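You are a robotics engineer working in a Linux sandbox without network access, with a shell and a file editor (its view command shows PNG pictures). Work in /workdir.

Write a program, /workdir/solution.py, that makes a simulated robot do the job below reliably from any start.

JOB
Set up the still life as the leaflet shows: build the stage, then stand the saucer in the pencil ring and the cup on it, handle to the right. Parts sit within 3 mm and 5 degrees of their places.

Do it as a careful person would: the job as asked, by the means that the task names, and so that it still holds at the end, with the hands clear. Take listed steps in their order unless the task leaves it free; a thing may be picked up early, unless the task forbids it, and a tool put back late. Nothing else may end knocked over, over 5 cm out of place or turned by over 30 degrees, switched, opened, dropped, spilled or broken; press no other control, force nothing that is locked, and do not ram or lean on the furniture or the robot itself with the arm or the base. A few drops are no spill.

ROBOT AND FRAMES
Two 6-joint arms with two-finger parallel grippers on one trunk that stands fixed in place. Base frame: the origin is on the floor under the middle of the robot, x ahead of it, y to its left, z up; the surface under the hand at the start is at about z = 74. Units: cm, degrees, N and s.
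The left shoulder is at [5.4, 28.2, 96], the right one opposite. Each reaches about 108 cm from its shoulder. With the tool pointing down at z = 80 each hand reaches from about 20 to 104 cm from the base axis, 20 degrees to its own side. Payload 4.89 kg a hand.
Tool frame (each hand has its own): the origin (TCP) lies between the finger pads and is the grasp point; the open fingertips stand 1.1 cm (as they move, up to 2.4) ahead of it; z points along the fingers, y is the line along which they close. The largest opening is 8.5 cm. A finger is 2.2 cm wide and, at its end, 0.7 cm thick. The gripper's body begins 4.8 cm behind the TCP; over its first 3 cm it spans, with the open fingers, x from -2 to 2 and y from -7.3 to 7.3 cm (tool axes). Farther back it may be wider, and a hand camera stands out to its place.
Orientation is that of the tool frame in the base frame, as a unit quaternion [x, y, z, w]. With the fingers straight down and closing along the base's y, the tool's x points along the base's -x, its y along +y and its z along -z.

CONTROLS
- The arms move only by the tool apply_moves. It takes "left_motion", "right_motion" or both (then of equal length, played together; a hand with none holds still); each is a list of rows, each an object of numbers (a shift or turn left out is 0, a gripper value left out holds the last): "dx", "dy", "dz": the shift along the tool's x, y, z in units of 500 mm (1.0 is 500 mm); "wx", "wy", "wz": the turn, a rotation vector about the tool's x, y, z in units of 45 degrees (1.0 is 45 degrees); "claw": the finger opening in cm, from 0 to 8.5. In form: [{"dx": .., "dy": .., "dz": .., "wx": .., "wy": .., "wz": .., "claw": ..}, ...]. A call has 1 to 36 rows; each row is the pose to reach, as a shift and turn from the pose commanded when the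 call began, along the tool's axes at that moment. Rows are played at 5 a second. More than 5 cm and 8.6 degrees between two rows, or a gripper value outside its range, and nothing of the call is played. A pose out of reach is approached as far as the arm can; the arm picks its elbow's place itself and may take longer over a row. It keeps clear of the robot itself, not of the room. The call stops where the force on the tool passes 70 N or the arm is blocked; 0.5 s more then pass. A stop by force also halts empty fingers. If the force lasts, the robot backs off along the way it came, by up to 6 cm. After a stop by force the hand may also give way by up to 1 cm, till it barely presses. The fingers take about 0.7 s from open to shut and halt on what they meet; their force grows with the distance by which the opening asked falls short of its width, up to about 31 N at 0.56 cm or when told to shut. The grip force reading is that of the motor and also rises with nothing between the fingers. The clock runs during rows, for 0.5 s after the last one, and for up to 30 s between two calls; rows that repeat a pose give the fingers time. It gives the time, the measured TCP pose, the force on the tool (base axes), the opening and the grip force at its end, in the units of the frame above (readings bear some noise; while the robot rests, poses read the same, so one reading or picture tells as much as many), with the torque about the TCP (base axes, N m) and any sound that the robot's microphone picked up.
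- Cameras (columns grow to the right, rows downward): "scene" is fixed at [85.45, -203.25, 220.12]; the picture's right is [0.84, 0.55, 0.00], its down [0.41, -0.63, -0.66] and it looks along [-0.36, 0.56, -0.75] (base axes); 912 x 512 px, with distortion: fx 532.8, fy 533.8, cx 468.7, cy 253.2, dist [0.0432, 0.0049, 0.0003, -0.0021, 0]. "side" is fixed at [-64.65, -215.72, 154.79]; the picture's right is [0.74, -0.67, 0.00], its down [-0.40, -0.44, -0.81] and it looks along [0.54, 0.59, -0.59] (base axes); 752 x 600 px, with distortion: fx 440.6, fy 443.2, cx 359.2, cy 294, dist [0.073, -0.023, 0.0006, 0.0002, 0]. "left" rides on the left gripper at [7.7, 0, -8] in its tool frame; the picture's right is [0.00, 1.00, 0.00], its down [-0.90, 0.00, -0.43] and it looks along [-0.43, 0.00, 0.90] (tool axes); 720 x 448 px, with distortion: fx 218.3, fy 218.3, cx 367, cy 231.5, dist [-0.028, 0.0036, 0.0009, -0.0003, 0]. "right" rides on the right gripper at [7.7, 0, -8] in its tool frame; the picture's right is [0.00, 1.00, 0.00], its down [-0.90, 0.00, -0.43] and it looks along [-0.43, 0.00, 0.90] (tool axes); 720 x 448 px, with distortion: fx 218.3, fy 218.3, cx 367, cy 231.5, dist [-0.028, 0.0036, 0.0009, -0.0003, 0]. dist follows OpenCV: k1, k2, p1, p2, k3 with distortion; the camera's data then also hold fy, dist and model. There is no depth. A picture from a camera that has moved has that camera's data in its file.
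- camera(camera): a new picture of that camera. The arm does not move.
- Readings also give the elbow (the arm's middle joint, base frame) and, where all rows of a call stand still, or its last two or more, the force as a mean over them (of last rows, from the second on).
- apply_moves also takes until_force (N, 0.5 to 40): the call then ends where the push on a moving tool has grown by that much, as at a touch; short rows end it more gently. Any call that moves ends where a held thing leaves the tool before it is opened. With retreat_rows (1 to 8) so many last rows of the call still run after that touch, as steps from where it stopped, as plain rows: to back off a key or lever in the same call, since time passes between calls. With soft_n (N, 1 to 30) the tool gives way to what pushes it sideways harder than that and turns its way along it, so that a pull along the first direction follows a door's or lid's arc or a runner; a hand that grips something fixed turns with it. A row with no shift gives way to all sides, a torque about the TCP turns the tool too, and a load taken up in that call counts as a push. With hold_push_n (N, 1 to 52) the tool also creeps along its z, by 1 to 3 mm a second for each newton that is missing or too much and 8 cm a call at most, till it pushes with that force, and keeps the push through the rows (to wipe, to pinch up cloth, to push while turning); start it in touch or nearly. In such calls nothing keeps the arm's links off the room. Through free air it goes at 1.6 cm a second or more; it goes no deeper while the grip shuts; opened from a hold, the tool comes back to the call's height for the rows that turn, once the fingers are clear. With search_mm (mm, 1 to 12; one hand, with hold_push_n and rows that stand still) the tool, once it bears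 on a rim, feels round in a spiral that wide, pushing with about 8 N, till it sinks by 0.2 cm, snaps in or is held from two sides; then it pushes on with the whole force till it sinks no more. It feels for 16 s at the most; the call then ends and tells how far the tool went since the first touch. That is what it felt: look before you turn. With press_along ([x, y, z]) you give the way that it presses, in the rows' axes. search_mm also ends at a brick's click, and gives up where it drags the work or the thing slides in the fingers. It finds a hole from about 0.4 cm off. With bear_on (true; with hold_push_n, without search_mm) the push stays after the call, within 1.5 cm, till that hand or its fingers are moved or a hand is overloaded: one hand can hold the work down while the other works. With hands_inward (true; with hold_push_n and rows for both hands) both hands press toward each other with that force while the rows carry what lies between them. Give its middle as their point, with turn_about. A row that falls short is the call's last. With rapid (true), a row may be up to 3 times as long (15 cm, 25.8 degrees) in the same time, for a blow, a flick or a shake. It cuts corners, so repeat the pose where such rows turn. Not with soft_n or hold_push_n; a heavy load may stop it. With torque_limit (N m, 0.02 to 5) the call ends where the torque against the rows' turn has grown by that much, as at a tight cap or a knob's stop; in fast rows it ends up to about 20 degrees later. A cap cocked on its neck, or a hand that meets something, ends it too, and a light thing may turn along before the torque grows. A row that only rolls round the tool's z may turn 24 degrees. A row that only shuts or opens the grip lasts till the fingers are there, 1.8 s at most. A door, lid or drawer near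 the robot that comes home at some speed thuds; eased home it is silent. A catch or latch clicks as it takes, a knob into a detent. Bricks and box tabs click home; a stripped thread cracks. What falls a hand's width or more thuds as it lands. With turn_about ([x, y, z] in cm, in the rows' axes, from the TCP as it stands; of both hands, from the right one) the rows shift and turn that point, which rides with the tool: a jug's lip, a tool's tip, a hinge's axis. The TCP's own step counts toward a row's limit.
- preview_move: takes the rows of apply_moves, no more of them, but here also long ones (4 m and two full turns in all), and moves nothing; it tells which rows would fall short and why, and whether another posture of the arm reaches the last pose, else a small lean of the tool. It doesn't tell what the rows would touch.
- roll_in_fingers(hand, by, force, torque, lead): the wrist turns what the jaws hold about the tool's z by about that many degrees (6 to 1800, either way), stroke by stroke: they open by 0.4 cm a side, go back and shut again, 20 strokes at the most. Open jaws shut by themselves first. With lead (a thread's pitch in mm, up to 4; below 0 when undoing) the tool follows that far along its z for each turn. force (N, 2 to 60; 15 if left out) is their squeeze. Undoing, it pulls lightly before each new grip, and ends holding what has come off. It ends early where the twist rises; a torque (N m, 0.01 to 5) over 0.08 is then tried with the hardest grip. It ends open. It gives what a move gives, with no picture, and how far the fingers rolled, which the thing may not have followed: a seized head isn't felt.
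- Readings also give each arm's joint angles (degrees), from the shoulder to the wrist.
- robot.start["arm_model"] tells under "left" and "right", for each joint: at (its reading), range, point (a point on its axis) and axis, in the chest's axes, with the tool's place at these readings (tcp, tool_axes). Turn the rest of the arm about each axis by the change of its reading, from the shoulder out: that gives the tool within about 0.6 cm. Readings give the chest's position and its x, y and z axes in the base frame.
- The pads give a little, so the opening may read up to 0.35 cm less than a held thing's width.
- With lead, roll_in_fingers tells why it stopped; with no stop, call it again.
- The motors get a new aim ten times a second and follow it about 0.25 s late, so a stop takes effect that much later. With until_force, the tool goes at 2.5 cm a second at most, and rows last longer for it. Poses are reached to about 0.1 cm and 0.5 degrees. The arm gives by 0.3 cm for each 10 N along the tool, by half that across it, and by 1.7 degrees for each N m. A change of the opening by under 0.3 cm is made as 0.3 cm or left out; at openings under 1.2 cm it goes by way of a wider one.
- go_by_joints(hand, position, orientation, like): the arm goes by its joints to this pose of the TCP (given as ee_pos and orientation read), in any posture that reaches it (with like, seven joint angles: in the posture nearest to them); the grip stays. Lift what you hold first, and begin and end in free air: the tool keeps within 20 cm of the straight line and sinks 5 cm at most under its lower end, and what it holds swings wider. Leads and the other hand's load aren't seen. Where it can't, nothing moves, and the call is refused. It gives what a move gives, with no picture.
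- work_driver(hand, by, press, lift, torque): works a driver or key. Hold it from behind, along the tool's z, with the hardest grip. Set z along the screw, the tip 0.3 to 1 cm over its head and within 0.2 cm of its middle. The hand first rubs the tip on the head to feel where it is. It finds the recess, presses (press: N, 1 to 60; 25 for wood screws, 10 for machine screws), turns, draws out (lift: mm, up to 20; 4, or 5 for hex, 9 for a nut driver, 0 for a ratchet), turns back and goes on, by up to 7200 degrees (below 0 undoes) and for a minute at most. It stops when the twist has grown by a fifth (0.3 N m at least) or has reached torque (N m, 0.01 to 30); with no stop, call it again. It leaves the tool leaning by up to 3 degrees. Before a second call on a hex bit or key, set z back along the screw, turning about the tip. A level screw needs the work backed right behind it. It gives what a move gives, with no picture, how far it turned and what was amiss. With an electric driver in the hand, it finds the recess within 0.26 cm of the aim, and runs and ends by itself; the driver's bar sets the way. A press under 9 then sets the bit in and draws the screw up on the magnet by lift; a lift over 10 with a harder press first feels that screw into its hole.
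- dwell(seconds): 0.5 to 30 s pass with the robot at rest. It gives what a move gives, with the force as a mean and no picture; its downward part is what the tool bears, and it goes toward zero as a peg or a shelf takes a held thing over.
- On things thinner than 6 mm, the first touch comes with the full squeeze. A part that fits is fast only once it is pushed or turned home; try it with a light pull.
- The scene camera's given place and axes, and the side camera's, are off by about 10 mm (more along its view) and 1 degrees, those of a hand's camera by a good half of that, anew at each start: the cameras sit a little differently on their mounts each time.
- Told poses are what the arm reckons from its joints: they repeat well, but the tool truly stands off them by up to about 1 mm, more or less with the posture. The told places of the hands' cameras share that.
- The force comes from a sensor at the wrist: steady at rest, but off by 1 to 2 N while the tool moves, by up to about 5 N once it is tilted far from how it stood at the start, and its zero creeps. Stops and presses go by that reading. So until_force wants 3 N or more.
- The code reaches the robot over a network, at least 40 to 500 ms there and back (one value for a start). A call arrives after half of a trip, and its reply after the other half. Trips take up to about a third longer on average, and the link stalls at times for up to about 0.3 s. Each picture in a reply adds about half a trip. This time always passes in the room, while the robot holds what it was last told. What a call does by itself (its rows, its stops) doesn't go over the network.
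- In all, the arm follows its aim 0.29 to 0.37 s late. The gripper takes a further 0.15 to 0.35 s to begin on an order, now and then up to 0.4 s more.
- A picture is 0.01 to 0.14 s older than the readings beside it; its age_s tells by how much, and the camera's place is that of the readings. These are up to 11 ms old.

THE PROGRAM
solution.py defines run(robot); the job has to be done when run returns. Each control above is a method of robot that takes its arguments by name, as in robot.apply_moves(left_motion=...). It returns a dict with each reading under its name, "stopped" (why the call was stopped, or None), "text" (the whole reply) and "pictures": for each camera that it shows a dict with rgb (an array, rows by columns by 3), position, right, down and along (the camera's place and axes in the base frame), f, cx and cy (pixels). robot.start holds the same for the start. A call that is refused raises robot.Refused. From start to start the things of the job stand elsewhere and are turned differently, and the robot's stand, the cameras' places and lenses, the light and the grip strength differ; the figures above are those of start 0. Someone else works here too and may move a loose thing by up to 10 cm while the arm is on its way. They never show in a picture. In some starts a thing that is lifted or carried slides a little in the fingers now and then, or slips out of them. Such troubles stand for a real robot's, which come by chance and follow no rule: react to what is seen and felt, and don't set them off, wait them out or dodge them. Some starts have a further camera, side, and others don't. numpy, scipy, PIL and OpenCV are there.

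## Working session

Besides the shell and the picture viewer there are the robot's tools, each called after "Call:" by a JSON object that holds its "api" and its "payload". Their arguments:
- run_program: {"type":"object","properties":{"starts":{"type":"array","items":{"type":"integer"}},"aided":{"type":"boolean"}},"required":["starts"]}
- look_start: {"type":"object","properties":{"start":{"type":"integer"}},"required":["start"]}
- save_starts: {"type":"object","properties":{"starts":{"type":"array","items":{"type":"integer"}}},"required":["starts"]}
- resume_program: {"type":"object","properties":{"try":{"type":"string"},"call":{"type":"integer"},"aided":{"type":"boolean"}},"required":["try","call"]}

Start 0 reads:
clock: 0.0
left_ee_pos: [61.42, 26.16, 100.63]
left_orientation: [0.0, 1.0, 0.0, 0.001]
left_wrist_force: [0.0, 0.0, 0.0]
left_ft_torque: [0.0, 0.0, 0.0]
left_finger_gap: 8.53
left_gripper_force: 0.0
left_joint angles: [2.5, 12.1, 0.0, 96.8, 109.1, 90.0, 2.5]
left_elbow: [14.91, 40.88, 137.6]
right_ee_pos: [67.03, -34.52, 103.97]
right_orientation: [0.0, 1.0, 0.0, 0.0]
right_wrist_force: [0.0, 0.0, 0.0]
right_ft_torque: [0.0, 0.0, 0.0]
right_finger_gap: 8.53
right_gripper_force: 0.1
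right_joint angles: [-5.6, 16.1, 0.0, 86.6, 102.8, 90.0, -5.6]
right_elbow: [17.79, -42.5, 136.81]
chest position: [-0.02, -0.01, 95.99]
chest axes: [[1.0, -0.0004, 0.0], [0.0004, 1.0, 0.0], [0.0, 0.0, 1.0]]
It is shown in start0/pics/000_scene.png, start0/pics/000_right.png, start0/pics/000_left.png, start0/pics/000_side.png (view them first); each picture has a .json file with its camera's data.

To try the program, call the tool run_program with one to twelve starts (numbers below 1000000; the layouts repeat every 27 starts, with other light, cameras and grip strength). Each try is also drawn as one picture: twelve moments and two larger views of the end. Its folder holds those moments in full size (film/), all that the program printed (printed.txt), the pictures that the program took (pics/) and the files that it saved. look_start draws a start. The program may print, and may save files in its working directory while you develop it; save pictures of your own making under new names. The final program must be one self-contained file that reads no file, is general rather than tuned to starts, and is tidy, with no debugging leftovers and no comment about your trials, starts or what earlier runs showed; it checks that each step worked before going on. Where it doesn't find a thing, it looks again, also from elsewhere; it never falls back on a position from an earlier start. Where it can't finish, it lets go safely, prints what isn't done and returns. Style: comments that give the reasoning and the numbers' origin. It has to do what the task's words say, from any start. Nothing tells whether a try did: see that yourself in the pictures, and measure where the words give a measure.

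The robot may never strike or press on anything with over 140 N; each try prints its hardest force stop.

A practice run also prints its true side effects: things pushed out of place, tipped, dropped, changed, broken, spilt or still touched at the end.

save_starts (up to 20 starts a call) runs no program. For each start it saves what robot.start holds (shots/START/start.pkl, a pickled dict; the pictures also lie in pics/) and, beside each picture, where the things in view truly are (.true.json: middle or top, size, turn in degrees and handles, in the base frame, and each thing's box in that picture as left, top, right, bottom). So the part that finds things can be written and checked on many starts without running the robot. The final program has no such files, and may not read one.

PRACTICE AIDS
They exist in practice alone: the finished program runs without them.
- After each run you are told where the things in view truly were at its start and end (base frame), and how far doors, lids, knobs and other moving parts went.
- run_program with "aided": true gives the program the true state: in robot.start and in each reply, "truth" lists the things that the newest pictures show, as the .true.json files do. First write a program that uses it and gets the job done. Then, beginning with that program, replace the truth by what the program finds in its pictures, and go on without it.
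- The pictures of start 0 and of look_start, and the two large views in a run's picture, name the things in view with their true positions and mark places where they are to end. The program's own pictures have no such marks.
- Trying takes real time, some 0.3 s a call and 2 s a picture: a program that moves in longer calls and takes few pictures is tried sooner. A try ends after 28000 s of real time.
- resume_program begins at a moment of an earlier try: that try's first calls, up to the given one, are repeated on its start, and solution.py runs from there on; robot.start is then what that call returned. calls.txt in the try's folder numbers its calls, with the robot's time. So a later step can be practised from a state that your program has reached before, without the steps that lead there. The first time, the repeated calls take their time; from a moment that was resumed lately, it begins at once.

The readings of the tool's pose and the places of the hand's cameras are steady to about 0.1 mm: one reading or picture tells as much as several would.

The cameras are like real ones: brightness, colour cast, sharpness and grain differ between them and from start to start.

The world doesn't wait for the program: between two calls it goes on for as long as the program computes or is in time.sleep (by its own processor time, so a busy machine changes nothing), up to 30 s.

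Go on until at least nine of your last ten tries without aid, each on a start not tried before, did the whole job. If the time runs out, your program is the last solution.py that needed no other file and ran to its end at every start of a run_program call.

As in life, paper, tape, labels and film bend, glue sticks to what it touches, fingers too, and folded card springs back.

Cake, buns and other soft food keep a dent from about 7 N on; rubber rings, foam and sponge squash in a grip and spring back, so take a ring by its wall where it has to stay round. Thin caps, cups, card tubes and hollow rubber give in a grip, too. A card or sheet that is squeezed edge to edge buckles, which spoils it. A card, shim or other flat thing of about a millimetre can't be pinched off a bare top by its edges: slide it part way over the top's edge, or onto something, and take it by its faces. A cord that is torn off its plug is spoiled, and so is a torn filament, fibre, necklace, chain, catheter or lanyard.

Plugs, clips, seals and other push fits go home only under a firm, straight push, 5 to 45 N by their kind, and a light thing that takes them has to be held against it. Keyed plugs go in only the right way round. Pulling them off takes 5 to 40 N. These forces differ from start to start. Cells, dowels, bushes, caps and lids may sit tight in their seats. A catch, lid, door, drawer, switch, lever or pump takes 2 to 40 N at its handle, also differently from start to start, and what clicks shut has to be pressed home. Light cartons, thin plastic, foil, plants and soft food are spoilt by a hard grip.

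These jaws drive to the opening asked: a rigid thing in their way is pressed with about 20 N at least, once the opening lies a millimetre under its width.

```bash
cd /workdir; ls -laR . | head -50; cat start0/pics/*.json; nproc; free -g; python3 -c "import cv2, scipy, numpy; print(cv2.__version__, scipy.__version__, numpy.__version__)"
```

```text
.:
total 16
drwxr-xr-x  4 agent agent 4096 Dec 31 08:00 .
drwxr-xr-x 22 root  root  4096 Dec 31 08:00 ..
drwxr-xr-x  2 agent agent 4096 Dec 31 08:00 pics
drwxr-xr-x  3 agent agent 4096 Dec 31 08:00 start0

./pics:
total 8
drwxr-xr-x 2 agent agent 4096 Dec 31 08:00 .
drwxr-xr-x 4 agent agent 4096 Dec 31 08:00 ..

./start0:
total 12
drwxr-xr-x 3 agent agent 4096 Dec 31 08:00 .
drwxr-xr-x 4 agent agent 4096 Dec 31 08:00 ..
drwxr-xr-x 2 agent agent 4096 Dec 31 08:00 pics

./start0/pics:
total 2180
drwxr-xr-x 2 agent agent   4096 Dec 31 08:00 .
drwxr-xr-x 3 agent agent   4096 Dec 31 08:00 ..
-rw-r--r-- 1 agent agent    272 Jan  1  1970 000_left.json
-rw-r--r-- 1 agent agent 374246 Jan  1  1970 000_left.png
-rw-r--r-- 1 agent agent    269 Jan  1  1970 000_right.json
-rw-r--r-- 1 agent agent 387748 Jan  1  1970 000_right.png
-rw-r--r-- 1 agent agent    274 Jan  1  1970 000_scene.json
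-rw-r--r-- 1 agent agent 681888 Jan  1  1970 000_scene.png
-rw-r--r-- 1 agent agent    275 Jan  1  1970 000_side.json
-rw-r--r-- 1 agent agent 754302 Jan  1  1970 000_side.png
{"position": [53.72, 26.21, 108.67], "right": [0.0004, 1.0, -0.0023], "down": [0.9018, 0.0006, 0.4321], "along": [0.4321, -0.0024, -0.9018], "f": 218.3, "cx": 367.0, "cy": 231.5, "fy": 218.3, "dist": [-0.028, 0.0036, 0.0009, -0.0003, 0], "model": "radial", "age_s": 0.038}{"position": [59.33, -34.5, 112.01], "right": [0.0, 1.0, -0.0019], "down": [0.9023, 0.0009, 0.4311], "along": [0.4311, -0.0017, -0.9023], "f": 218.3, "cx": 367.0, "cy": 231.5, "fy": 218.3, "dist": [-0.028, 0.0036, 0.0009, -0.0003, 0], "model": "radial", "age_s": 0.047}{"position": [85.45, -203.25, 220.12], "right": [0.8376, 0.5463, 0.0], "down": [0.4085, -0.6263, -0.664], "along": [-0.3628, 0.5562, -0.7477], "f": 532.8, "cx": 468.7, "cy": 253.2, "fy": 533.8, "dist": [0.0432, 0.0049, 0.0003, -0.0021, 0], "model": "radial", "age_s": 0.034}{"position": [-64.65, -215.72, 154.79], "right": [0.7382, -0.6746, 0.0], "down": [-0.3996, -0.4373, -0.8057], "along": [0.5435, 0.5948, -0.5924], "f": 440.6, "cx": 359.2, "cy": 294.0, "fy": 443.2, "dist": [0.073, -0.023, 0.0006, 0.0002, 0], "model": "radial", "age_s": 0.016}2
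               total        used        free      shared  buff/cache   available
Mem:               3           0           3           0           0           3
Swap:              0           0           0
4.12.0 1.16.1 2.3.5
```

View /workdir/start0/pics/000_scene.png

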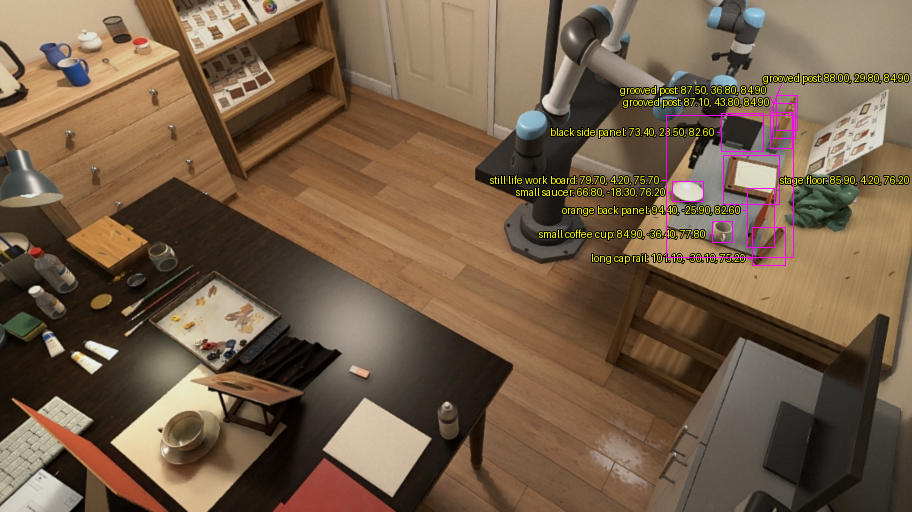

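View /workdir/start0/pics/000_right.png

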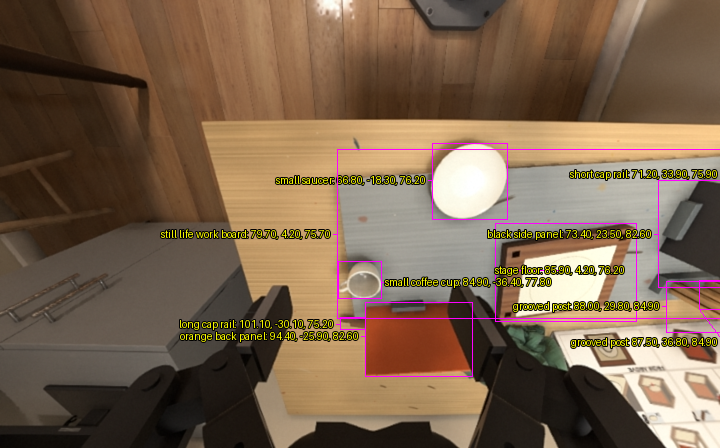

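View /workdir/start0/pics/000_left.png

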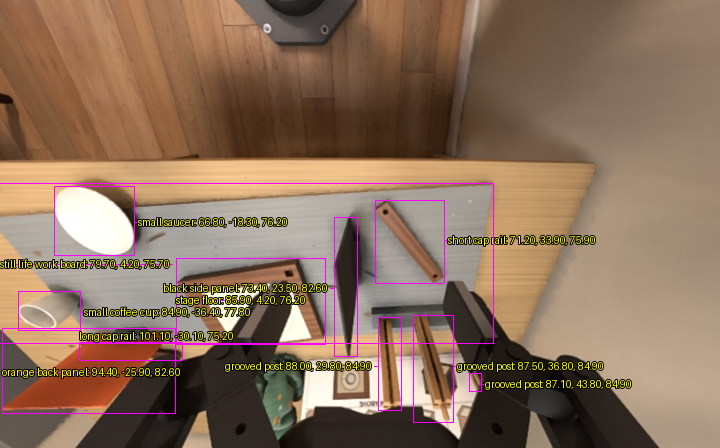

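View /workdir/start0/pics/000_side.png

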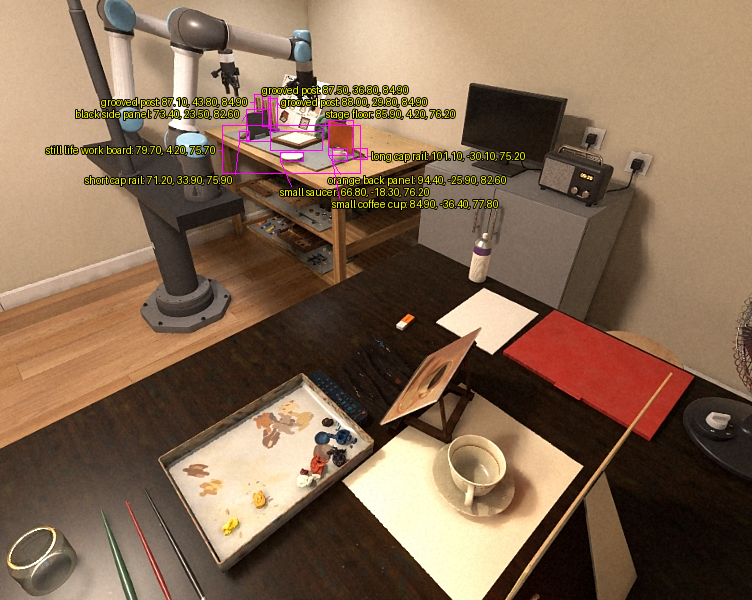

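Call:
{"api": "save_starts", "payload": {"starts": [0,1,2,3,4,5,6,7,8,9,10,11,12,13]}}

```text
shots/0: start.pkl, pics/000_scene.true.json, pics/000_right.true.json, pics/000_left.true.json, pics/000_side.true.json
shots/1: start.pkl, pics/000_scene.true.json, pics/000_right.true.json, pics/000_left.true.json, pics/000_side.true.json
shots/2: start.pkl, pics/000_scene.true.json, pics/000_right.true.json, pics/000_left.true.json, pics/000_side.true.json
shots/3: start.pkl, pics/000_scene.true.json, pics/000_right.true.json, pics/000_left.true.json, pics/000_side.true.json
shots/4: start.pkl, pics/000_scene.true.json, pics/000_right.true.json, pics/000_left.true.json, pics/000_side.true.json
shots/5: start.pkl, pics/000_scene.true.json, pics/000_right.true.json, pics/000_left.true.json, pics/000_side.true.json
shots/6: start.pkl, pics/000_scene.true.json, pics/000_right.true.json, pics/000_left.true.json, pics/000_side.true.json
shots/7: start.pkl, pics/000_scene.true.json, pics/000_right.true.json, pics/000_left.true.json, pics/000_side.true.json
shots/8: start.pkl, pics/000_scene.true.json, pics/000_right.true.json, pics/000_left.true.json, pics/000_side.true.json
shots/9: start.pkl, pics/000_scene.true.json, pics/000_right.true.json, pics/000_left.true.json, pics/000_side.true.json
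shots/10: start.pkl, pics/000_scene.true.json, pics/000_right.true.json, pics/000_left.true.json, pics/000_side.true.json
shots/11: start.pkl, pics/000_scene.true.json, pics/000_right.true.json, pics/000_left.true.json, pics/000_side.true.json
shots/12: start.pkl, pics/000_scene.true.json, pics/000_right.true.json, pics/000_left.true.json, pics/000_side.true.json
shots/13: start.pkl, pics/000_scene.true.json, pics/000_right.true.json, pics/000_left.true.json, pics/000_side.true.json
```

Call:
{"api": "save_starts", "payload": {"starts": [14,15,16,17,18,19,20,21,22,23,24,25,26]}}

```text
shots/14: start.pkl, pics/000_scene.true.json, pics/000_right.true.json, pics/000_left.true.json, pics/000_side.true.json
shots/15: start.pkl, pics/000_scene.true.json, pics/000_right.true.json, pics/000_left.true.json, pics/000_side.true.json
shots/16: start.pkl, pics/000_scene.true.json, pics/000_right.true.json, pics/000_left.true.json, pics/000_side.true.json
shots/17: start.pkl, pics/000_scene.true.json, pics/000_right.true.json, pics/000_left.true.json, pics/000_side.true.json
shots/18: start.pkl, pics/000_scene.true.json, pics/000_right.true.json, pics/000_left.true.json, pics/000_side.true.json
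shots/19: start.pkl, pics/000_scene.true.json, pics/000_right.true.json, pics/000_left.true.json, pics/000_side.true.json
shots/20: start.pkl, pics/000_scene.true.json, pics/000_right.true.json, pics/000_left.true.json, pics/000_side.true.json
shots/21: start.pkl, pics/000_scene.true.json, pics/000_right.true.json, pics/000_left.true.json, pics/000_side.true.json
shots/22: start.pkl, pics/000_scene.true.json, pics/000_right.true.json, pics/000_left.true.json, pics/000_side.true.json
shots/23: start.pkl, pics/000_scene.true.json, pics/000_right.true.json, pics/000_left.true.json, pics/000_side.true.json
shots/24: start.pkl, pics/000_scene.true.json, pics/000_right.true.json, pics/000_left.true.json, pics/000_side.true.json
shots/25: start.pkl, pics/000_scene.true.json, pics/000_right.true.json, pics/000_left.true.json, pics/000_side.true.json
shots/26: start.pkl, pics/000_scene.true.json, pics/000_right.true.json, pics/000_left.true.json, pics/000_side.true.json
```

```bash
cd /workdir; ls -la shots/0 shots/0/pics; cat shots/0/pics/000_scene.true.json; echo; cat shots/0/pics/000_left.true.json; python3 -c "
import pickle
s=pickle.load(open('shots/0/start.pkl','rb'))
for k,v in s.items():
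    if k!='pictures': print(k, ':', v)
for k,v in s['pictures'].items(): print(k, {a:(b.shape if hasattr(b,'shape') else b) for a,b in v.items()})
"
```

```text
shots/0:
total 4600
drwxr-xr-x  3 agent agent    4096 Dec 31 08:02 .
drwxr-xr-x 29 agent agent    4096 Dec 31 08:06 ..
drwxr-xr-x  2 agent agent    4096 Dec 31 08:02 pics
-rw-r--r--  1 agent agent 4695285 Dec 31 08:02 start.pkl

shots/0/pics:
total 2224
drwxr-xr-x 2 agent agent   4096 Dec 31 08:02 .
drwxr-xr-x 3 agent agent   4096 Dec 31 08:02 ..
-rw-r--r-- 1 agent agent    272 Jan  1  1970 000_left.json
-rw-r--r-- 1 agent agent 377343 Jan  1  1970 000_left.png
-rw-r--r-- 1 agent agent   1853 Jan  1  1970 000_left.true.json
-rw-r--r-- 1 agent agent    269 Jan  1  1970 000_right.json
-rw-r--r-- 1 agent agent 386947 Jan  1  1970 000_right.png
-rw-r--r-- 1 agent agent   1831 Jan  1  1970 000_right.true.json
-rw-r--r-- 1 agent agent    274 Jan  1  1970 000_scene.json
-rw-r--r-- 1 agent agent 687051 Jan  1  1970 000_scene.png
-rw-r--r-- 1 agent agent   1830 Jan  1  1970 000_scene.true.json
-rw-r--r-- 1 agent agent    275 Jan  1  1970 000_side.json
-rw-r--r-- 1 agent agent 776899 Jan  1  1970 000_side.png
-rw-r--r-- 1 agent agent   1857 Jan  1  1970 000_side.true.json
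{"time_s": 0.0, "things": [{"name": "stage floor", "centre": [85.9, 4.2, 76.2], "size": [23.0, 19.0, 2.0], "yaw": 100.0, "tilt": 0, "foot_top_z": [75.2, 77.2], "box": [723, 155, 779, 204]}, {"name": "grooved post", "centre": [87.1, 43.8, 84.9], "size": [2.4, 2.4, 18.4], "yaw": -86.0, "tilt": 0, "foot_top_z": [75.7, 94.1], "box": [776, 95, 797, 130]}, {"name": "grooved post", "centre": [87.5, 36.8, 84.9], "size": [2.4, 2.4, 18.4], "yaw": -86.0, "tilt": 0, "foot_top_z": [75.7, 94.1], "box": [773, 103, 795, 138]}, {"name": "grooved post", "centre": [88.0, 29.8, 84.9], "size": [2.4, 2.4, 18.4], "yaw": -86.0, "tilt": 0, "foot_top_z": [75.7, 94.1], "box": [770, 112, 792, 148]}, {"name": "orange back panel", "centre": [94.4, -25.9, 82.6], "size": [18.2, 0.4, 14.8], "yaw": -86.0, "tilt": 2, "foot_top_z": [75.2, 90.0], "box": [747, 188, 774, 247]}, {"name": "black side panel", "centre": [73.4, 23.5, 82.6], "size": [14.2, 0.4, 14.8], "yaw": 4.0, "tilt": 2, "foot_top_z": [75.2, 90.0], "box": [721, 113, 763, 151]}, {"name": "long cap rail", "centre": [101.1, -30.1, 75.2], "size": [22.0, 2.4, 1.4], "yaw": 80.0, "tilt": 33, "foot_top_z": [74.0, 76.5], "box": [752, 227, 785, 265]}, {"name": "short cap rail", "centre": [71.2, 33.9, 75.9], "size": [2.4, 18.0, 1.4], "yaw": -52.0, "tilt": 0, "foot_top_z": [75.2, 76.6]}, {"name": "small saucer", "centre": [66.8, -18.3, 76.2], "size": [12.0, 11.7, 2.1], "yaw": -82.0, "tilt": 0, "foot_top_z": [75.2, 77.3], "box": [672, 181, 703, 201]}, {"name": "small coffee cup", "centre": [84.9, -36.4, 77.8], "size": [8.6, 6.0, 5.2], "yaw": -67.0, "tilt": 0, "foot_top_z": [75.2, 80.4], "box": [712, 221, 732, 242]}, {"name": "still life work board", "centre": [79.7, 4.2, 75.7], "size": [86.0, 32.0, 3.4], "yaw": -86.0, "tilt": 0, "foot_top_z": [74.0, 77.4], "box":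 [666, 115, 793, 257]}]}
{"time_s": 0.0, "things": [{"name": "stage floor", "centre": [85.9, 4.2, 76.2], "size": [23.0, 19.0, 2.0], "yaw": 100.0, "tilt": 0, "foot_top_z": [75.2, 77.2], "box": [176, 258, 325, 344]}, {"name": "grooved post", "centre": [87.1, 43.8, 84.9], "size": [2.4, 2.4, 18.4], "yaw": -86.0, "tilt": 0, "foot_top_z": [75.7, 94.1], "box": [469, 373, 481, 391]}, {"name": "grooved post", "centre": [87.5, 36.8, 84.9], "size": [2.4, 2.4, 18.4], "yaw": -86.0, "tilt": 0, "foot_top_z": [75.7, 94.1], "box": [413, 315, 453, 422]}, {"name": "grooved post", "centre": [88.0, 29.8, 84.9], "size": [2.4, 2.4, 18.4], "yaw": -86.0, "tilt": 0, "foot_top_z": [75.7, 94.1], "box": [378, 317, 401, 410]}, {"name": "orange back panel", "centre": [94.4, -25.9, 82.6], "size": [18.2, 0.4, 14.8], "yaw": -86.0, "tilt": 2, "foot_top_z": [75.2, 90.0], "box": [2, 328, 175, 413]}, {"name": "black side panel", "centre": [73.4, 23.5, 82.6], "size": [14.2, 0.4, 14.8], "yaw": 4.0, "tilt": 2, "foot_top_z": [75.2, 90.0], "box": [334, 217, 357, 356]}, {"name": "long cap rail", "centre": [101.1, -30.1, 75.2], "size": [22.0, 2.4, 1.4], "yaw": 80.0, "tilt": 33, "foot_top_z": [74.0, 76.5], "box": [79, 342, 182, 360]}, {"name": "short cap rail", "centre": [71.2, 33.9, 75.9], "size": [2.4, 18.0, 1.4], "yaw": -52.0, "tilt": 0, "foot_top_z": [75.2, 76.6], "box": [375, 200, 444, 283]}, {"name": "small saucer", "centre": [66.8, -18.3, 76.2], "size": [12.0, 11.7, 2.1], "yaw": -82.0, "tilt": 0, "foot_top_z": [75.2, 77.3], "box": [54, 186, 134, 255]}, {"name": "small coffee cup", "centre": [84.9, -36.4, 77.8], "size": [8.6, 6.0, 5.2], "yaw": -67.0, "tilt": 0, "foot_top_z": [75.2, 80.4], "box": [18, 291, 80, 330]}, {"name": "still life work board", "centre": [79.7, 4.2, 75.7], "size": [86.0, 32.0, 3.4], "yaw":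 -86.0, "tilt": 0, "foot_top_z": [74.0, 77.4], "box": [-7, 183, 493, 343]}]}stopped : None
text : clock: 0.0
left_ee_pos: [61.42, 26.16, 100.63]
left_orientation: [0.0, 1.0, 0.0, 0.001]
left_wrist_force: [0.0, 0.0, 0.0]
left_ft_torque: [0.0, 0.0, 0.0]
left_finger_gap: 8.53
left_gripper_force: 0.0
left_joint angles: [2.5, 12.1, 0.0, 96.8, 109.1, 90.0, 2.5]
left_elbow: [14.91, 40.88, 137.6]
right_ee_pos: [67.03, -34.52, 103.97]
right_orientation: [0.0, 1.0, 0.0, 0.0]
right_wrist_force: [0.0, 0.0, 0.0]
right_ft_torque: [0.0, 0.0, 0.0]
right_finger_gap: 8.53
right_gripper_force: 0.1
right_joint angles: [-5.6, 16.1, 0.0, 86.6, 102.8, 90.0, -5.6]
right_elbow: [17.79, -42.5, 136.81]
chest position: [-0.02, -0.01, 95.99]
chest axes: [[1.0, -0.0004, 0.0], [0.0004, 1.0, 0.0], [0.0, 0.0, 1.0]]
clock : 0.0
left_ee_pos : [61.42, 26.16, 100.63]
left_orientation : [0.0, 1.0, 0.0, 0.001]
left_wrist_force : [0.0, 0.0, 0.0]
left_ft_torque : [0.0, 0.0, 0.0]
left_finger_gap : 8.53
left_gripper_force : 0.0
left_joint angles : [2.5, 12.1, 0.0, 96.8, 109.1, 90.0, 2.5]
left_elbow : [14.91, 40.88, 137.6]
right_ee_pos : [67.03, -34.52, 103.97]
right_orientation : [0.0, 1.0, 0.0, 0.0]
right_wrist_force : [0.0, 0.0, 0.0]
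right_ft_torque : [0.0, 0.0, 0.0]
right_finger_gap : 8.53
right_gripper_force : 0.1
right_joint angles : [-5.6, 16.1, 0.0, 86.6, 102.8, 90.0, -5.6]
right_elbow : [17.79, -42.5, 136.81]
chest position : [-0.02, -0.01, 95.99]
chest axes : [[1.0, -0.0004, 0.0], [0.0004, 1.0, 0.0], [0.0, 0.0, 1.0]]
arm_model : {'left': {'at': [2.48, 12.13, 0.0, 96.82, 109.06, 89.97, 2.47], 'range': [[-170.0, 170.0], [-95.0, 112.0], [0.0, 0.0], [2.0, 164.0], [-66.0, 273.0], [-170.0, 170.0], [-175.0, 175.0]], 'point': [[6.0, 42.0, 0.0], [5.4, 28.21, 0.0], [5.4, 28.21, 0.0], [14.89, 40.91, 41.55], [51.94, 39.31, 28.82], [51.39, 26.62, 28.82], [61.4, 26.19, 18.84]], 'axis': [[0.0, 0.0, -1.0], [0.0432, 0.9991, 0.0], [0.0, 0.0, 0.0], [0.0432, 0.9991, 0.0], [-0.0432, -0.9991, 0.0], [0.9991, -0.0432, 0.002], [-0.0019, 0.0005, 1.0]], 'slides': [False, False, False, False, False, False, False], 'tcp': [61.42, 26.18, 4.64], 'tool_axes': [[-1.0, 0.0002, -0.0019], [0.0002, 1.0, -0.0005], [0.0019, -0.0005, -1.0]]}, 'right': {'at': [-5.58, 16.11, 0.0, 86.65, 102.79, 90.01, -5.59], 'range': [[-170.0, 170.0], [-95.0, 112.0], [0.0, 0.0], [2.0, 164.0], [-66.0, 273.0], [-170.0, 170.0], [-175.0, 175.0]], 'point': [[6.0, -42.0, 0.0], [7.34, -28.27, 0.0], [7.34, -28.27, 0.0], [17.8, -42.45, 40.83], [55.86, -46.16, 32.18], [57.09, -33.52, 32.18], [67.05, -34.5, 22.19]], 'axis': [[0.0, 0.0, 1.0], [0.0972, 0.9953, 0.0], [0.0, 0.0, 0.0], [0.0972, 0.9953, 0.0], [-0.0972, -0.9953, 0.0], [-0.9953, 0.0972, -0.0007], [0.0007, -0.0002, -1.0]], 'slides': [False, False, False, False, False, False, False], 'tcp': [67.06, -34.5, 7.98], 'tool_axes': [[-1.0, -0.0003, -0.0007], [-0.0003, 1.0, -0.0002], [0.0007, -0.0002, -1.0]]}}
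scene {'position': (3,), 'right': (3,), 'down': (3,), 'along': (3,), 'f': 532.8, 'cx': 468.7, 'cy': 253.2, 'fy': 533.8, 'dist': (5,), 'model': 'radial', 'age_s': 0.034, 'rgb': (512, 912, 3)}
right {'position': (3,), 'right': (3,), 'down': (3,), 'along': (3,), 'f': 218.3, 'cx': 367.0, 'cy': 231.5, 'fy': 218.3, 'dist': (5,), 'model': 'radial', 'age_s': 0.047, 'rgb': (448, 720, 3)}
left {'position': (3,), 'right': (3,), 'down': (3,), 'along': (3,), 'f': 218.3, 'cx': 367.0, 'cy': 231.5, 'fy': 218.3, 'dist': (5,), 'model': 'radial', 'age_s': 0.038, 'rgb': (448, 720, 3)}
side {'position': (3,), 'right': (3,), 'down': (3,), 'along': (3,), 'f': 440.6, 'cx': 359.2, 'cy': 294.0, 'fy': 443.2, 'dist': (5,), 'model': 'radial', 'age_s': 0.016, 'rgb': (600, 752, 3)}
```

```bash
cd /workdir; mkdir -p dev; cat > dev/truth.py <<'E'
import json,glob
def truth(s):
    d={}
    for f in sorted(glob.glob(f'/workdir/shots/{s}/pics/*.true.json')):
        for t in json.load(open(f))['things']:
            d[(t['name'],tuple(t['centre']) if 'centre' in t else None)]=t
    return list(d.values())
if __name__=='__main__':
    import pickle
    for s in range(27):
        st=pickle.load(open(f'/workdir/shots/{s}/start.pkl','rb'))
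        print('---',s,st['left_ee_pos'],st['right_ee_pos'],list(st['pictures']), st['chest position'], st['pictures']['left']['f'],st['pictures']['left']['rgb'].shape)
        for t in sorted(truth(s),key=lambda t:t['name']):
            print('  ',t['name'][:18].ljust(18),t.get('centre'),t['size'],t['yaw'],t['tilt'],t['foot_top_z'],{k:v for k,v in t.items() if k not in('name','centre','size','yaw','tilt','foot_top_z','box')} or '')
E
python3 dev/truth.py | head -130
```

```text
--- 0 [61.42, 26.16, 100.63] [67.03, -34.52, 103.97] ['scene', 'right', 'left', 'side'] [-0.02, -0.01, 95.99] 218.3 (448, 720, 3)
   black side panel   [73.4, 23.5, 82.6] [14.2, 0.4, 14.8] 4.0 2 [75.2, 90.0] 
   grooved post       [87.1, 43.8, 84.9] [2.4, 2.4, 18.4] -86.0 0 [75.7, 94.1] 
   grooved post       [87.5, 36.8, 84.9] [2.4, 2.4, 18.4] -86.0 0 [75.7, 94.1] 
   grooved post       [88.0, 29.8, 84.9] [2.4, 2.4, 18.4] -86.0 0 [75.7, 94.1] 
   long cap rail      [101.1, -30.1, 75.2] [22.0, 2.4, 1.4] 80.0 33 [74.0, 76.5] 
   orange back panel  [94.4, -25.9, 82.6] [18.2, 0.4, 14.8] -86.0 2 [75.2, 90.0] 
   short cap rail     [71.2, 33.9, 75.9] [2.4, 18.0, 1.4] -52.0 0 [75.2, 76.6] 
   small coffee cup   [84.9, -36.4, 77.8] [8.6, 6.0, 5.2] -67.0 0 [75.2, 80.4] 
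   small saucer       [66.8, -18.3, 76.2] [12.0, 11.7, 2.1] -82.0 0 [75.2, 77.3] 
   stage floor        [85.9, 4.2, 76.2] [23.0, 19.0, 2.0] 100.0 0 [75.2, 77.2] 
   still life work bo [79.7, 4.2, 75.7] [86.0, 32.0, 3.4] -86.0 0 [74.0, 77.4] 
--- 1 [31.04, 51.56, 101.01] [58.8, -32.42, 100.57] ['scene', 'right', 'left', 'side'] [-0.0, 0.0, 96.0] 218.3 (448, 720, 3)
   black side panel   [75.7, 23.3, 82.6] [14.2, 0.4, 14.8] 3.0 2 [75.2, 90.0] 
   grooved post       [89.5, 43.4, 84.9] [2.4, 2.4, 18.4] -87.0 0 [75.7, 94.1] 
   grooved post       [89.9, 36.4, 84.9] [2.4, 2.4, 18.4] -87.0 0 [75.7, 94.1] 
   grooved post       [90.3, 29.4, 84.9] [2.4, 2.4, 18.4] -87.0 0 [75.7, 94.1] 
   long cap rail      [88.2, -28.5, 75.9] [22.0, 2.4, 1.4] -104.0 0 [75.2, 76.6] 
   orange back panel  [96.4, -26.3, 82.6] [18.2, 0.4, 14.8] -87.0 2 [75.2, 90.0] 
   short cap rail     [75.1, 35.7, 75.9] [2.4, 18.0, 1.4] 49.0 0 [75.2, 76.6] 
   small coffee cup   [76.8, -39.5, 77.8] [8.6, 6.0, 5.2] -10.0 0 [75.2, 80.4] 
   small saucer       [66.2, -18.5, 76.0] [12.0, 11.7, 2.1] 44.0 23 [71.8, 80.1] 
   stage floor        [71.9, 9.4, 76.2] [23.0, 19.0, 2.0] 15.0 0 [75.2, 77.2] 
--- 2 [63.17, 30.04, 110.09] [52.98, -18.32, 111.21] ['scene', 'right', 'left', 'side'] [-0.01, 0.01, 96.02] 218.3 (448, 720, 3)
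   black side panel   [72.6, 31.2, 82.6] [14.2, 0.4, 14.8] 4.0 2 [75.2, 90.0] 
   grooved post       [86.1, 51.5, 84.9] [2.4, 2.4, 18.4] -86.0 0 [75.7, 94.1] 
   grooved post       [86.6, 44.5, 84.9] [2.4, 2.4, 18.4] -86.0 0 [75.7, 94.1] 
   grooved post       [87.2, 37.5, 84.9] [2.4, 2.4, 18.4] -86.0 0 [75.7, 94.1] 
   long cap rail      [86.8, -23.2, 75.9] [22.0, 2.4, 1.4] -106.0 0 [75.2, 76.6] 
   orange back panel  [94.1, -18.1, 82.6] [18.2, 0.4, 14.8] -86.0 2 [75.2, 90.0] 
   short cap rail     [65.9, 44.5, 75.9] [2.4, 18.0, 1.4] -11.0 0 [75.2, 76.6] 
   small coffee cup   [70.7, -29.8, 77.8] [8.6, 6.0, 5.2] -65.0 0 [75.2, 80.4] 
   small saucer       [67.3, -12.0, 76.2] [12.0, 11.7, 2.1] -153.0 0 [75.2, 77.3] 
   stage floor        [84.8, 10.2, 76.2] [23.0, 19.0, 2.0] 95.0 0 [75.2, 77.2] 
   still life work bo [79.1, 11.9, 75.7] [86.0, 32.0, 3.4] -86.0 0 [74.0, 77.4] 
--- 3 [53.71, 16.12, 109.18] [59.52, -29.67, 108.47] ['scene', 'right', 'left', 'side'] [0.0, -0.01, 95.99] 218.3 (448, 720, 3)
   black side panel   [76.3, 20.6, 82.6] [14.2, 0.4, 14.8] -1.0 2 [75.2, 90.0] 
   grooved post       [91.6, 39.6, 84.9] [2.4, 2.4, 18.4] -91.0 0 [75.7, 94.1] 
   grooved post       [91.5, 32.6, 84.9] [2.4, 2.4, 18.4] -91.0 0 [75.7, 94.1] 
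   grooved post       [91.4, 25.6, 84.9] [2.4, 2.4, 18.4] -91.0 0 [75.7, 94.1] 
   long cap rail      [69.9, -33.4, 75.9] [22.0, 2.4, 1.4] -5.0 0 [75.2, 76.6] 
   orange back panel  [93.3, -30.4, 82.6] [18.2, 0.4, 14.8] -91.0 2 [75.2, 90.0] 
   short cap rail     [76.1, 33.1, 75.9] [2.4, 18.0, 1.4] -27.0 0 [75.2, 76.6] 
   small coffee cup   [70.3, -48.5, 76.1] [8.6, 6.0, 5.2] -33.0 82 [71.0, 81.2] 
   small saucer       [72.0, -20.2, 76.2] [12.0, 11.7, 2.1] -100.0 0 [75.2, 77.3] 
   stage floor        [71.6, -1.5, 76.2] [23.0, 19.0, 2.0] -177.0 0 [75.2, 77.2] 
--- 4 [64.77, 36.74, 102.96] [58.75, -28.01, 107.87] ['scene', 'right', 'left', 'side'] [0.01, -0.02, 95.99] 218.3 (448, 720, 3)
   black side panel   [76.8, 29.0, 82.6] [14.2, 0.4, 14.8] 0.0 2 [75.2, 90.0] 
   grooved post       [91.8, 48.3, 84.9] [2.4, 2.4, 18.4] -90.0 0 [75.7, 94.1] 
   grooved post       [91.8, 41.3, 84.9] [2.4, 2.4, 18.4] -90.0 0 [75.7, 94.1] 
   grooved post       [91.8, 34.3, 84.9] [2.4, 2.4, 18.4] -90.0 0 [75.7, 94.1] 
   long cap rail      [87.4, -20.7, 75.9] [22.0, 2.4, 1.4] -90.0 0 [75.2, 76.6] 
   orange back panel  [94.7, -21.7, 82.6] [18.2, 0.4, 14.8] -90.0 2 [75.2, 90.0] 
   short cap rail     [70.9, 42.5, 75.9] [2.4, 18.0, 1.4] 144.0 0 [75.2, 76.6] 
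   small coffee cup   [68.8, -26.5, 77.8] [8.6, 6.0, 5.2] -148.0 0 [75.2, 80.4] 
   small saucer       [66.5, -9.6, 76.2] [12.0, 11.7, 2.1] 178.0 0 [75.2, 77.3] 
   stage floor        [86.6, 12.0, 76.2] [23.0, 19.0, 2.0] 14.0 0 [75.2, 77.2] 
   still life work bo [81.8, 9.3, 75.7] [86.0, 32.0, 3.4] -90.0 0 [74.0, 77.4] 
--- 5 [63.71, 23.91, 111.32] [55.67, -25.09, 110.09] ['scene', 'right', 'left', 'side'] [-0.0, 0.0, 96.02] 218.3 (448, 720, 3)
   black side panel   [76.0, 21.4, 82.6] [14.2, 0.4, 14.8] 0.0 2 [75.2, 90.0] 
   grooved post       [90.8, 40.8, 84.9] [2.4, 2.4, 18.4] -90.0 0 [75.7, 94.1] 
   grooved post       [90.9, 33.8, 84.9] [2.4, 2.4, 18.4] -90.0 0 [75.7, 94.1] 
   grooved post       [91.0, 26.8, 84.9] [2.4, 2.4, 18.4] -90.0 0 [75.7, 94.1] 
   long cap rail      [85.8, -30.0, 75.9] [22.0, 2.4, 1.4] -108.0 0 [75.2, 76.6] 
   orange back panel  [94.2, -29.2, 82.6] [18.2, 0.4, 14.8] -90.0 2 [75.2, 90.0] 
   short cap rail     [96.2, 27.0, 75.9] [2.4, 18.0, 1.4] -10.0 0 [75.2, 76.6] 
   small coffee cup   [72.5, -40.2, 77.8] [8.6, 6.0, 5.2] 139.0 0 [75.2, 80.4] 
   small saucer       [70.0, -20.9, 76.2] [12.0, 11.7, 2.1] -118.0 0 [75.2, 77.3] 
   stage floor        [75.6, 1.5, 76.2] [23.0, 19.0, 2.0] -167.0 0 [75.2, 77.2] 
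--- 6 [53.97, 15.26, 106.56] [53.14, -33.33, 104.25] ['scene', 'right', 'left', 'side'] [0.0, 0.01, 95.99] 218.3 (448, 720, 3)
   black side panel   [73.6, 19.4, 82.6] [14.2, 0.4, 14.8] 5.0 2 [75.2, 90.0] 
   grooved post       [86.9, 39.8, 84.9] [2.4, 2.4, 18.4] -85.0 0 [75.7, 94.1] 
   grooved post       [87.5, 32.9, 84.9] [2.4, 2.4, 18.4] -85.0 0 [75.7, 94.1] 
   grooved post       [88.1, 25.9, 84.9] [2.4, 2.4, 18.4] -85.0 0 [75.7, 94.1] 
   long cap rail      [88.1, -29.3, 75.9] [22.0, 2.4, 1.4] -85.0 0 [75.2, 76.6] 
   orange back panel  [95.4, -29.7, 82.6] [18.2, 0.4, 14.8] -85.0 2 [75.2, 90.0] 
   short cap rail     [69.8, 29.4, 75.9] [2.4, 18.0, 1.4] 44.0 0 [75.2, 76.6] 
   small coffee cup   [72.2, -33.9, 77.8] [8.6, 6.0, 5.2] 120.0 0 [75.2, 80.4] 
   small saucer       [72.4, -19.8, 76.2] [12.0, 11.7, 2.1] -179.0 0 [75.2, 77.3] 
   stage floor        [80.7, 0.2, 76.2] [23.0, 19.0, 2.0] -85.0 0 [75.2, 77.2] 
   still life work bo [80.2, 0.2, 75.7] [86.0, 32.0, 3.4] -85.0 0 [74.0, 77.4] 
--- 7 [67.27, 21.74, 101.28] [55.44, -36.48, 106.26] ['scene', 'right', 'left', 'side'] [0.02, -0.02, 96.0] 218.3 (448, 720, 3)
   black side panel   [77.2, 18.4, 82.6] [14.2, 0.4, 14.8] 0.0 2 [75.2, 90.0] 
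   grooved post       [92.3, 37.5, 84.9] [2.4, 2.4, 18.4] -90.0 0 [75.7, 94.1] 
   grooved post       [92.2, 30.5, 84.9] [2.4, 2.4, 18.4] -90.0 0 [75.7, 94.1] 
   grooved post       [92.2, 23.5, 84.9] [2.4, 2.4, 18.4] -90.0 0 [75.7, 94.1] 
   long cap rail      [87.4, -31.4, 75.9] [22.0, 2.4, 1.4] -90.0 0 [75.2, 76.6] 
   orange back panel  [94.6, -32.5, 82.6] [18.2, 0.4, 14.8] -90.0 2 [75.2, 90.0] 
   short cap rail     [69.4, 32.6, 75.9] [2.4, 18.0, 1.4] 59.0 0 [75.2, 76.6] 
   small coffee cup   [68.5, -43.2, 77.8] [8.6, 6.0, 5.2] -87.0 0 [75.2, 80.4] 
   small saucer       [74.9, -23.9, 76.2] [12.0, 11.7, 2.1] -90.0 0 [75.2, 77.3] 
   stage floor        [71.6, -5.8, 76.2] [23.0, 19.0, 2.0] -7.0 0 [75.2, 77.2] 
   still life work bo [82.1, -1.4, 75.7] [86.0, 32.0, 3.4] -90.0 0 [74.0, 77.4] 
   stretcher work boa [89.0, 12.0, 65.1] [86.0, 32.0, 3.0] -90.0 0 [63.6, 66.6] 
--- 8 [30.54, 51.07, 106.17] [56.54, -27.83, 101.24] ['scene', 'right', 'left', 'side'] [0.01, -0.0, 96.0] 218.3 (448, 720, 3)
   black side panel   [76.4, 20.6, 82.6] [14.2, 0.4, 14.8] 1.0 2 [75.2, 90.0] 
   grooved post       [91.1, 40.0, 84.9] [2.4, 2.4, 18.4] -89.0 0 [75.7, 94.1] 
   grooved post       [91.2, 33.0, 84.9] [2.4, 2.4, 18.4] -89.0 0 [75.7, 94.1] 
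   grooved post       [91.3, 26.0, 84.9] [2.4, 2.4, 18.4] -89.0 0 [75.7, 94.1] 
   long cap rail      [87.5, -29.0, 75.9] [22.0, 2.4, 1.4] -89.0 0 [75.2, 76.6] 
   orange back panel  [94.8, -29.9, 82.6] [18.2, 0.4, 14.8] -89.0 2 [75.2, 90.0] 
   short cap rail     [98.7, 34.3, 75.3] [2.4, 18.0, 1.4] 5.0 37 [74.0, 76.6] 
   small coffee cup   [70.2, -38.1, 77.8] [8.6, 6.0, 5.2] -105.0 0 [75.2, 80.4] 
   small saucer       [76.5, -18.7, 76.2] [12.0, 11.7, 2.1] -44.0 0 [75.2, 77.3] 
   stage floor        [71.8, 7.0, 76.2] [23.0, 19.0, 2.0] 166.0 0 [75.2, 77.2] 
--- 9 [66.81, 29.6, 101.61] [61.02, -26.06, 107.3] ['scene', 'right', 'left', 'side'] [0.02, 0.0, 95.98] 218.3 (448, 720, 3)
   black side panel   [75.7, 22.1, 82.6] [14.2, 0.4, 14.8] 0.0 2 [75.2, 90.0] 
   grooved post       [90.7, 41.4, 84.9] [2.4, 2.4, 18.4] -90.0 0 [75.7, 94.1] 
   grooved post       [90.7, 34.4, 84.9] [2.4, 2.4, 18.4] -90.0 0 [75.7, 94.1] 
   grooved post       [90.7, 27.4, 84.9] [2.4, 2.4, 18.4] -90.0 0 [75.7, 94.1] 
   long cap rail      [86.3, -27.6, 75.9] [22.0, 2.4, 1.4] -90.0 0 [75.2, 76.6] 
   orange back panel  [93.5, -28.6, 82.6] [18.2, 0.4, 14.8] -90.0 2 [75.2, 90.0] 
   short cap rail     [73.4, 39.9, 75.9] [2.4, 18.0, 1.4] -127.0 0 [75.2, 76.6] 
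   small coffee cup   [69.8, -36.7, 77.8] [8.6, 6.0, 5.2] -116.0 0 [75.2, 80.4] 
   small saucer       [73.8, -20.1, 76.2] [12.0, 11.7, 2.1] -90.0 0 [75.2, 77.3] 
   stage floor        [87.9, 6.9, 76.2] [23.0, 19.0, 2.0] 78.0 0 [75.2, 77.2] 
   still life work bo [80.7, 2.4, 75.7] [86.0, 32.0, 3.4] -90.0 0 [74.0, 77.4] 
--- 10 [39.53, 59.9, 101.72] [54.12, -25.34, 111.33] ['scene', 'right', 'left', 'side'] [-0.01, 0.02, 96.0] 218.3 (448, 720, 3)
   black side panel   [79.4, 24.3, 82.6] [14.2, 0.4, 14.8] 3.0 2 [75.2, 90.0] 
   grooved post       [93.3, 44.4, 84.9] [2.4, 2.4, 18.4] -87.0 0 [75.7, 94.1] 
   grooved post       [93.7, 37.4, 84.9] [2.4, 2.4, 18.4] -87.0 0 [75.7, 94.1] 
   grooved post       [94.1, 30.4, 84.9] [2.4, 2.4, 18.4] -87.0 0 [75.7, 94.1] 
   long cap rail      [94.0, -32.0, 75.9] [22.0, 2.4, 1.4] -75.0 0 [75.2, 76.6] 
   orange back panel  [100.0, -25.3, 82.6] [18.2, 0.4, 14.8] -87.0 2 [75.2, 90.0] 
   short cap rail     [69.9, 19.0, 75.9] [2.4, 18.0, 1.4] 93.0 0 [75.2, 76.6] 
   small coffee cup   [80.7, -38.2, 77.8] [8.6, 6.0, 5.2] -129.0 0 [75.2, 80.4] 
   small saucer       [81.4, -16.9, 76.2] [12.0, 11.7, 2.1] 98.0 0 [75.2, 77.3] 
   stage floor        [86.0, 4.9, 76.2] [23.0, 19.0, 2.0] -87.0 0 [75.2, 77.2] 
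--- 11 [61.62, 13.5, 107.29] [64.02, -32.0, 104.37] ['scene', 'right', 'left', 'side'] [0.03, 0.02, 96.01] 218.3 (448, 720, 3)
   black side panel   [77.0, 15.7, 82.6] [14.2, 0.4, 14.8] 0.0 2 [75.2, 90.0] Traceback (most recent call last):
  File "/workdir/dev/truth.py", line 14, in <module>
    print('  ',t['name'][:18].ljust(18),t.get('centre'),t['size'],t['yaw'],t['tilt'],t['foot_top_z'],{k:v for k,v in t.items() if k not in('name','centre','size','yaw','tilt','foot_top_z','box')} or '')
    ~~~~~^^^^^^^^^^^^^^^^^^^^^^^^^^^^^^^^^^^^^^^^^^^^^^^^^^^^^^^^^^^^^^^^^^^^^^^^^^^^^^^^^^^^^^^^^^^^^^^^^^^^^^^^^^^^^^^^^^^^^^^^^^^^^^^^^^^^^^^^^^^^^^^^^^^^^^^^^^^^^^^^^^^^^^^^^^^^^^^^^^^^^^^^^^^^^^^^^
BrokenPipeError: [Errno 32] Broken pipe
```

```bash
cd /workdir; cat > dev/rel.py <<'E'
import sys; sys.path.insert(0,'/workdir/dev')
from truth import truth
import numpy as np, pickle
for s in range(27):
    T=truth(s); st=pickle.load(open(f'/workdir/shots/{s}/start.pkl','rb'))
    g=lambda n:[t for t in T if n in t['name']]
    P=sorted(g('post'),key=lambda t:t['centre'][1])
    o=g('orange')[0]
    def f(n):
        t=g(n)
        if not t: return n+':--'
        t=t[0]
        return f"{n[:5]}:{t['centre'][0]:.0f},{t['centre'][1]:.0f},y{t['yaw']:.0f}"+(f",T{t['tilt']}" if t['tilt']>2 else '')+(f",z{t['centre'][2]}" if t['tilt']>2 or t['foot_top_z'][0]<75 and n!='life' else '')
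    print(s,'L',np.round(st['left_ee_pos']).astype(int),'post',P[len(P)//2]['centre'][:2],P[0]['yaw'],f('floor'),f('long'),f('short'),f('saucer'),f('cup'), [t['name'] for t in T if not any(k in t['name'] for k in ['post','panel','rail','small','stage floor','still life work'])] or '')
E
python3 dev/rel.py
```

```text
0 L [ 61  26 101] post [87.5, 36.8] -86.0 floor:86,4,y100 long:101,-30,y80,T33,z75.2 short:71,34,y-52 sauce:67,-18,y-82 cup:85,-36,y-67 
1 L [ 31  52 101] post [89.9, 36.4] -87.0 floor:72,9,y15 long:88,-28,y-104 short:75,36,y49 sauce:66,-18,y44,T23,z76.0 cup:77,-40,y-10 
2 L [ 63  30 110] post [86.6, 44.5] -86.0 floor:85,10,y95 long:87,-23,y-106 short:66,44,y-11 sauce:67,-12,y-153 cup:71,-30,y-65 
3 L [ 54  16 109] post [91.5, 32.6] -91.0 floor:72,-2,y-177 long:70,-33,y-5 short:76,33,y-27 sauce:72,-20,y-100 cup:70,-48,y-33,T82,z76.1 
4 L [ 65  37 103] post [91.8, 41.3] -90.0 floor:87,12,y14 long:87,-21,y-90 short:71,42,y144 sauce:66,-10,y178 cup:69,-26,y-148 
5 L [ 64  24 111] post [90.9, 33.8] -90.0 floor:76,2,y-167 long:86,-30,y-108 short:96,27,y-10 sauce:70,-21,y-118 cup:72,-40,y139 
6 L [ 54  15 107] post [87.5, 32.9] -85.0 floor:81,0,y-85 long:88,-29,y-85 short:70,29,y44 sauce:72,-20,y-179 cup:72,-34,y120 
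7 L [ 67  22 101] post [92.2, 30.5] -90.0 floor:72,-6,y-7 long:87,-31,y-90 short:69,33,y59 sauce:75,-24,y-90 cup:68,-43,y-87 ['stretcher work board']
8 L [ 31  51 106] post [91.2, 33.0] -89.0 floor:72,7,y166 long:88,-29,y-89 short:99,34,y5,T37,z75.3 sauce:76,-19,y-44 cup:70,-38,y-105 
9 L [ 67  30 102] post [90.7, 34.4] -90.0 floor:88,7,y78 long:86,-28,y-90 short:73,40,y-127 sauce:74,-20,y-90 cup:70,-37,y-116 
10 L [ 40  60 102] post [93.7, 37.4] -87.0 floor:86,5,y-87 long:94,-32,y-75 short:70,19,y93 sauce:81,-17,y98 cup:81,-38,y-129 
11 L [ 62  14 107] post [92.0, 28.0] -90.0 floor:74,-4,y31 long:82,-31,y89 short:84,32,y-19 sauce:71,-27,y11 cup:78,-53,y-172,T82,z76.1 
12 L [ 68  23 105] post [92.0, 28.0] -90.0 floor:73,-6,y98 long:82,-32,y98 short:73,26,y135 sauce:65,-29,y174,T21,z75.9 cup:68,-49,y161,T59,z76.3 
13 L [ 32  51 111] post [90.2, 35.8] -92.0 floor:74,3,y74 long:101,-33,y84,z74.7 short:85,28,y177 sauce:76,-20,y96 cup:70,-38,y-51 
14 L [ 33  50 105] post [88.8, 32.0] -88.0 floor:75,-1,y72 long:102,-28,y-85,z74.7 short:70,32,y125 sauce:73,-23,y-88 cup:80,-48,y4,T82,z76.1 
15 L [ 64  23 109] post [92.0, 33.0] -90.0 floor:72,5,y-85 long:89,-31,y-88 short:76,41,y177 sauce:75,-22,y-90 cup:74,-45,y-158,z76.6 
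16 L [ 31  50 104] post [92.0, 35.3] -86.0 floor:80,2,y-168 long:88,-40,y104 short:80,38,y-180 sauce:79,-20,y-86 cup:74,-33,y48 
17 L [ 31  50 111] post [89.3, 32.0] -87.0 floor:84,3,y140 long:88,-30,y-87 short:77,40,y38 sauce:66,-23,y-68 cup:81,-35,y174 
18 L [ 31  50 110] post [91.8, 31.2] -92.0 floor:79,7,y179 long:85,-36,y-111 short:75,33,y153 sauce:70,-20,y138 cup:72,-38,y4 
19 L [ 32  49 111] post [94.2, 28.0] -95.0 floor:85,-2,y20 long:96,-32,y-95,T34,z75.2 short:76,28,y-122 sauce:71,-24,y17 cup:78,-44,y-143 
20 L [ 31  50 102] post [89.5, 28.5] -89.0 floor:84,-0,y179 long:86,-34,y-89 short:79,34,y21 sauce:73,-26,y-89 cup:74,-42,y118 
21 L [ 53  19 109] post [92.2, 38.3] -92.0 floor:79,6,y168 long:100,-32,y102,z74.7 short:73,43,y-122 sauce:76,-14,y75 cup:77,-42,y11,T82,z77.6 
22 L [ 30  51 102] post [93.5, 32.6] -93.0 floor:84,5,y-126 long:88,-35,y-85 short:79,38,y-101 sauce:77,-19,y-98 cup:72,-38,y-128 
23 L [ 31  51 102] post [91.6, 32.6] -92.0 floor:73,4,y-85 long:85,-29,y-92 short:82,34,y-179 sauce:73,-18,y1 cup:72,-40,y-39 
24 L [ 54  15 111] post [92.0, 33.0] -90.0 floor:73,5,y71 long:86,-30,y87 short:97,30,y-12 sauce:75,-22,y-90 cup:71,-42,y-124 
25 L [ 31  50 104] post [89.6, 31.8] -89.0 floor:77,1,y171 long:86,-27,y75 short:77,41,y-45 sauce:68,-23,y-14 cup:73,-43,y-19 
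26 L [ 31  50 110] post [89.9, 32.3] -87.0 floor:78,1,y122 long:89,-30,y-87 short:71,32,y37 sauce:76,-23,y-87 cup:78,-35,y-143 
```

```bash
cd /workdir; cat > dev/mont.py <<'E'
import sys, cv2, numpy as np
def mont(files,out,cols=2,scale=1.0,crop=None):
    ims=[]
    for f in files:
        im=cv2.imread(f) if isinstance(f,str) else f
        if crop: im=im[crop[1]:crop[3],crop[0]:crop[2]]
        im=cv2.resize(im,None,fx=scale,fy=scale,interpolation=cv2.INTER_CUBIC if scale>1 else cv2.INTER_AREA)
        if isinstance(f,str): cv2.putText(im,f[-28:],(5,15),0,0.45,(0,255,255),1)
        ims.append(im)
    h=max(i.shape[0] for i in ims); w=max(i.shape[1] for i in ims)
    rows=(len(ims)+cols-1)//cols
    M=np.zeros((rows*h,cols*w,3),np.uint8)
    for k,i in enumerate(ims):
        M[k//cols*h:k//cols*h+i.shape[0],k%cols*w:k%cols*w+i.shape[1]]=i
    cv2.imwrite(out,M)
if __name__=='__main__':
    mont(sys.argv[4:],sys.argv[1],int(sys.argv[2]),float(sys.argv[3]))
E
python3 dev/mont.py /tmp/m.png 2 1 shots/{2,3,4}/pics/000_{right,left}.png
```

```text
(no output)
```

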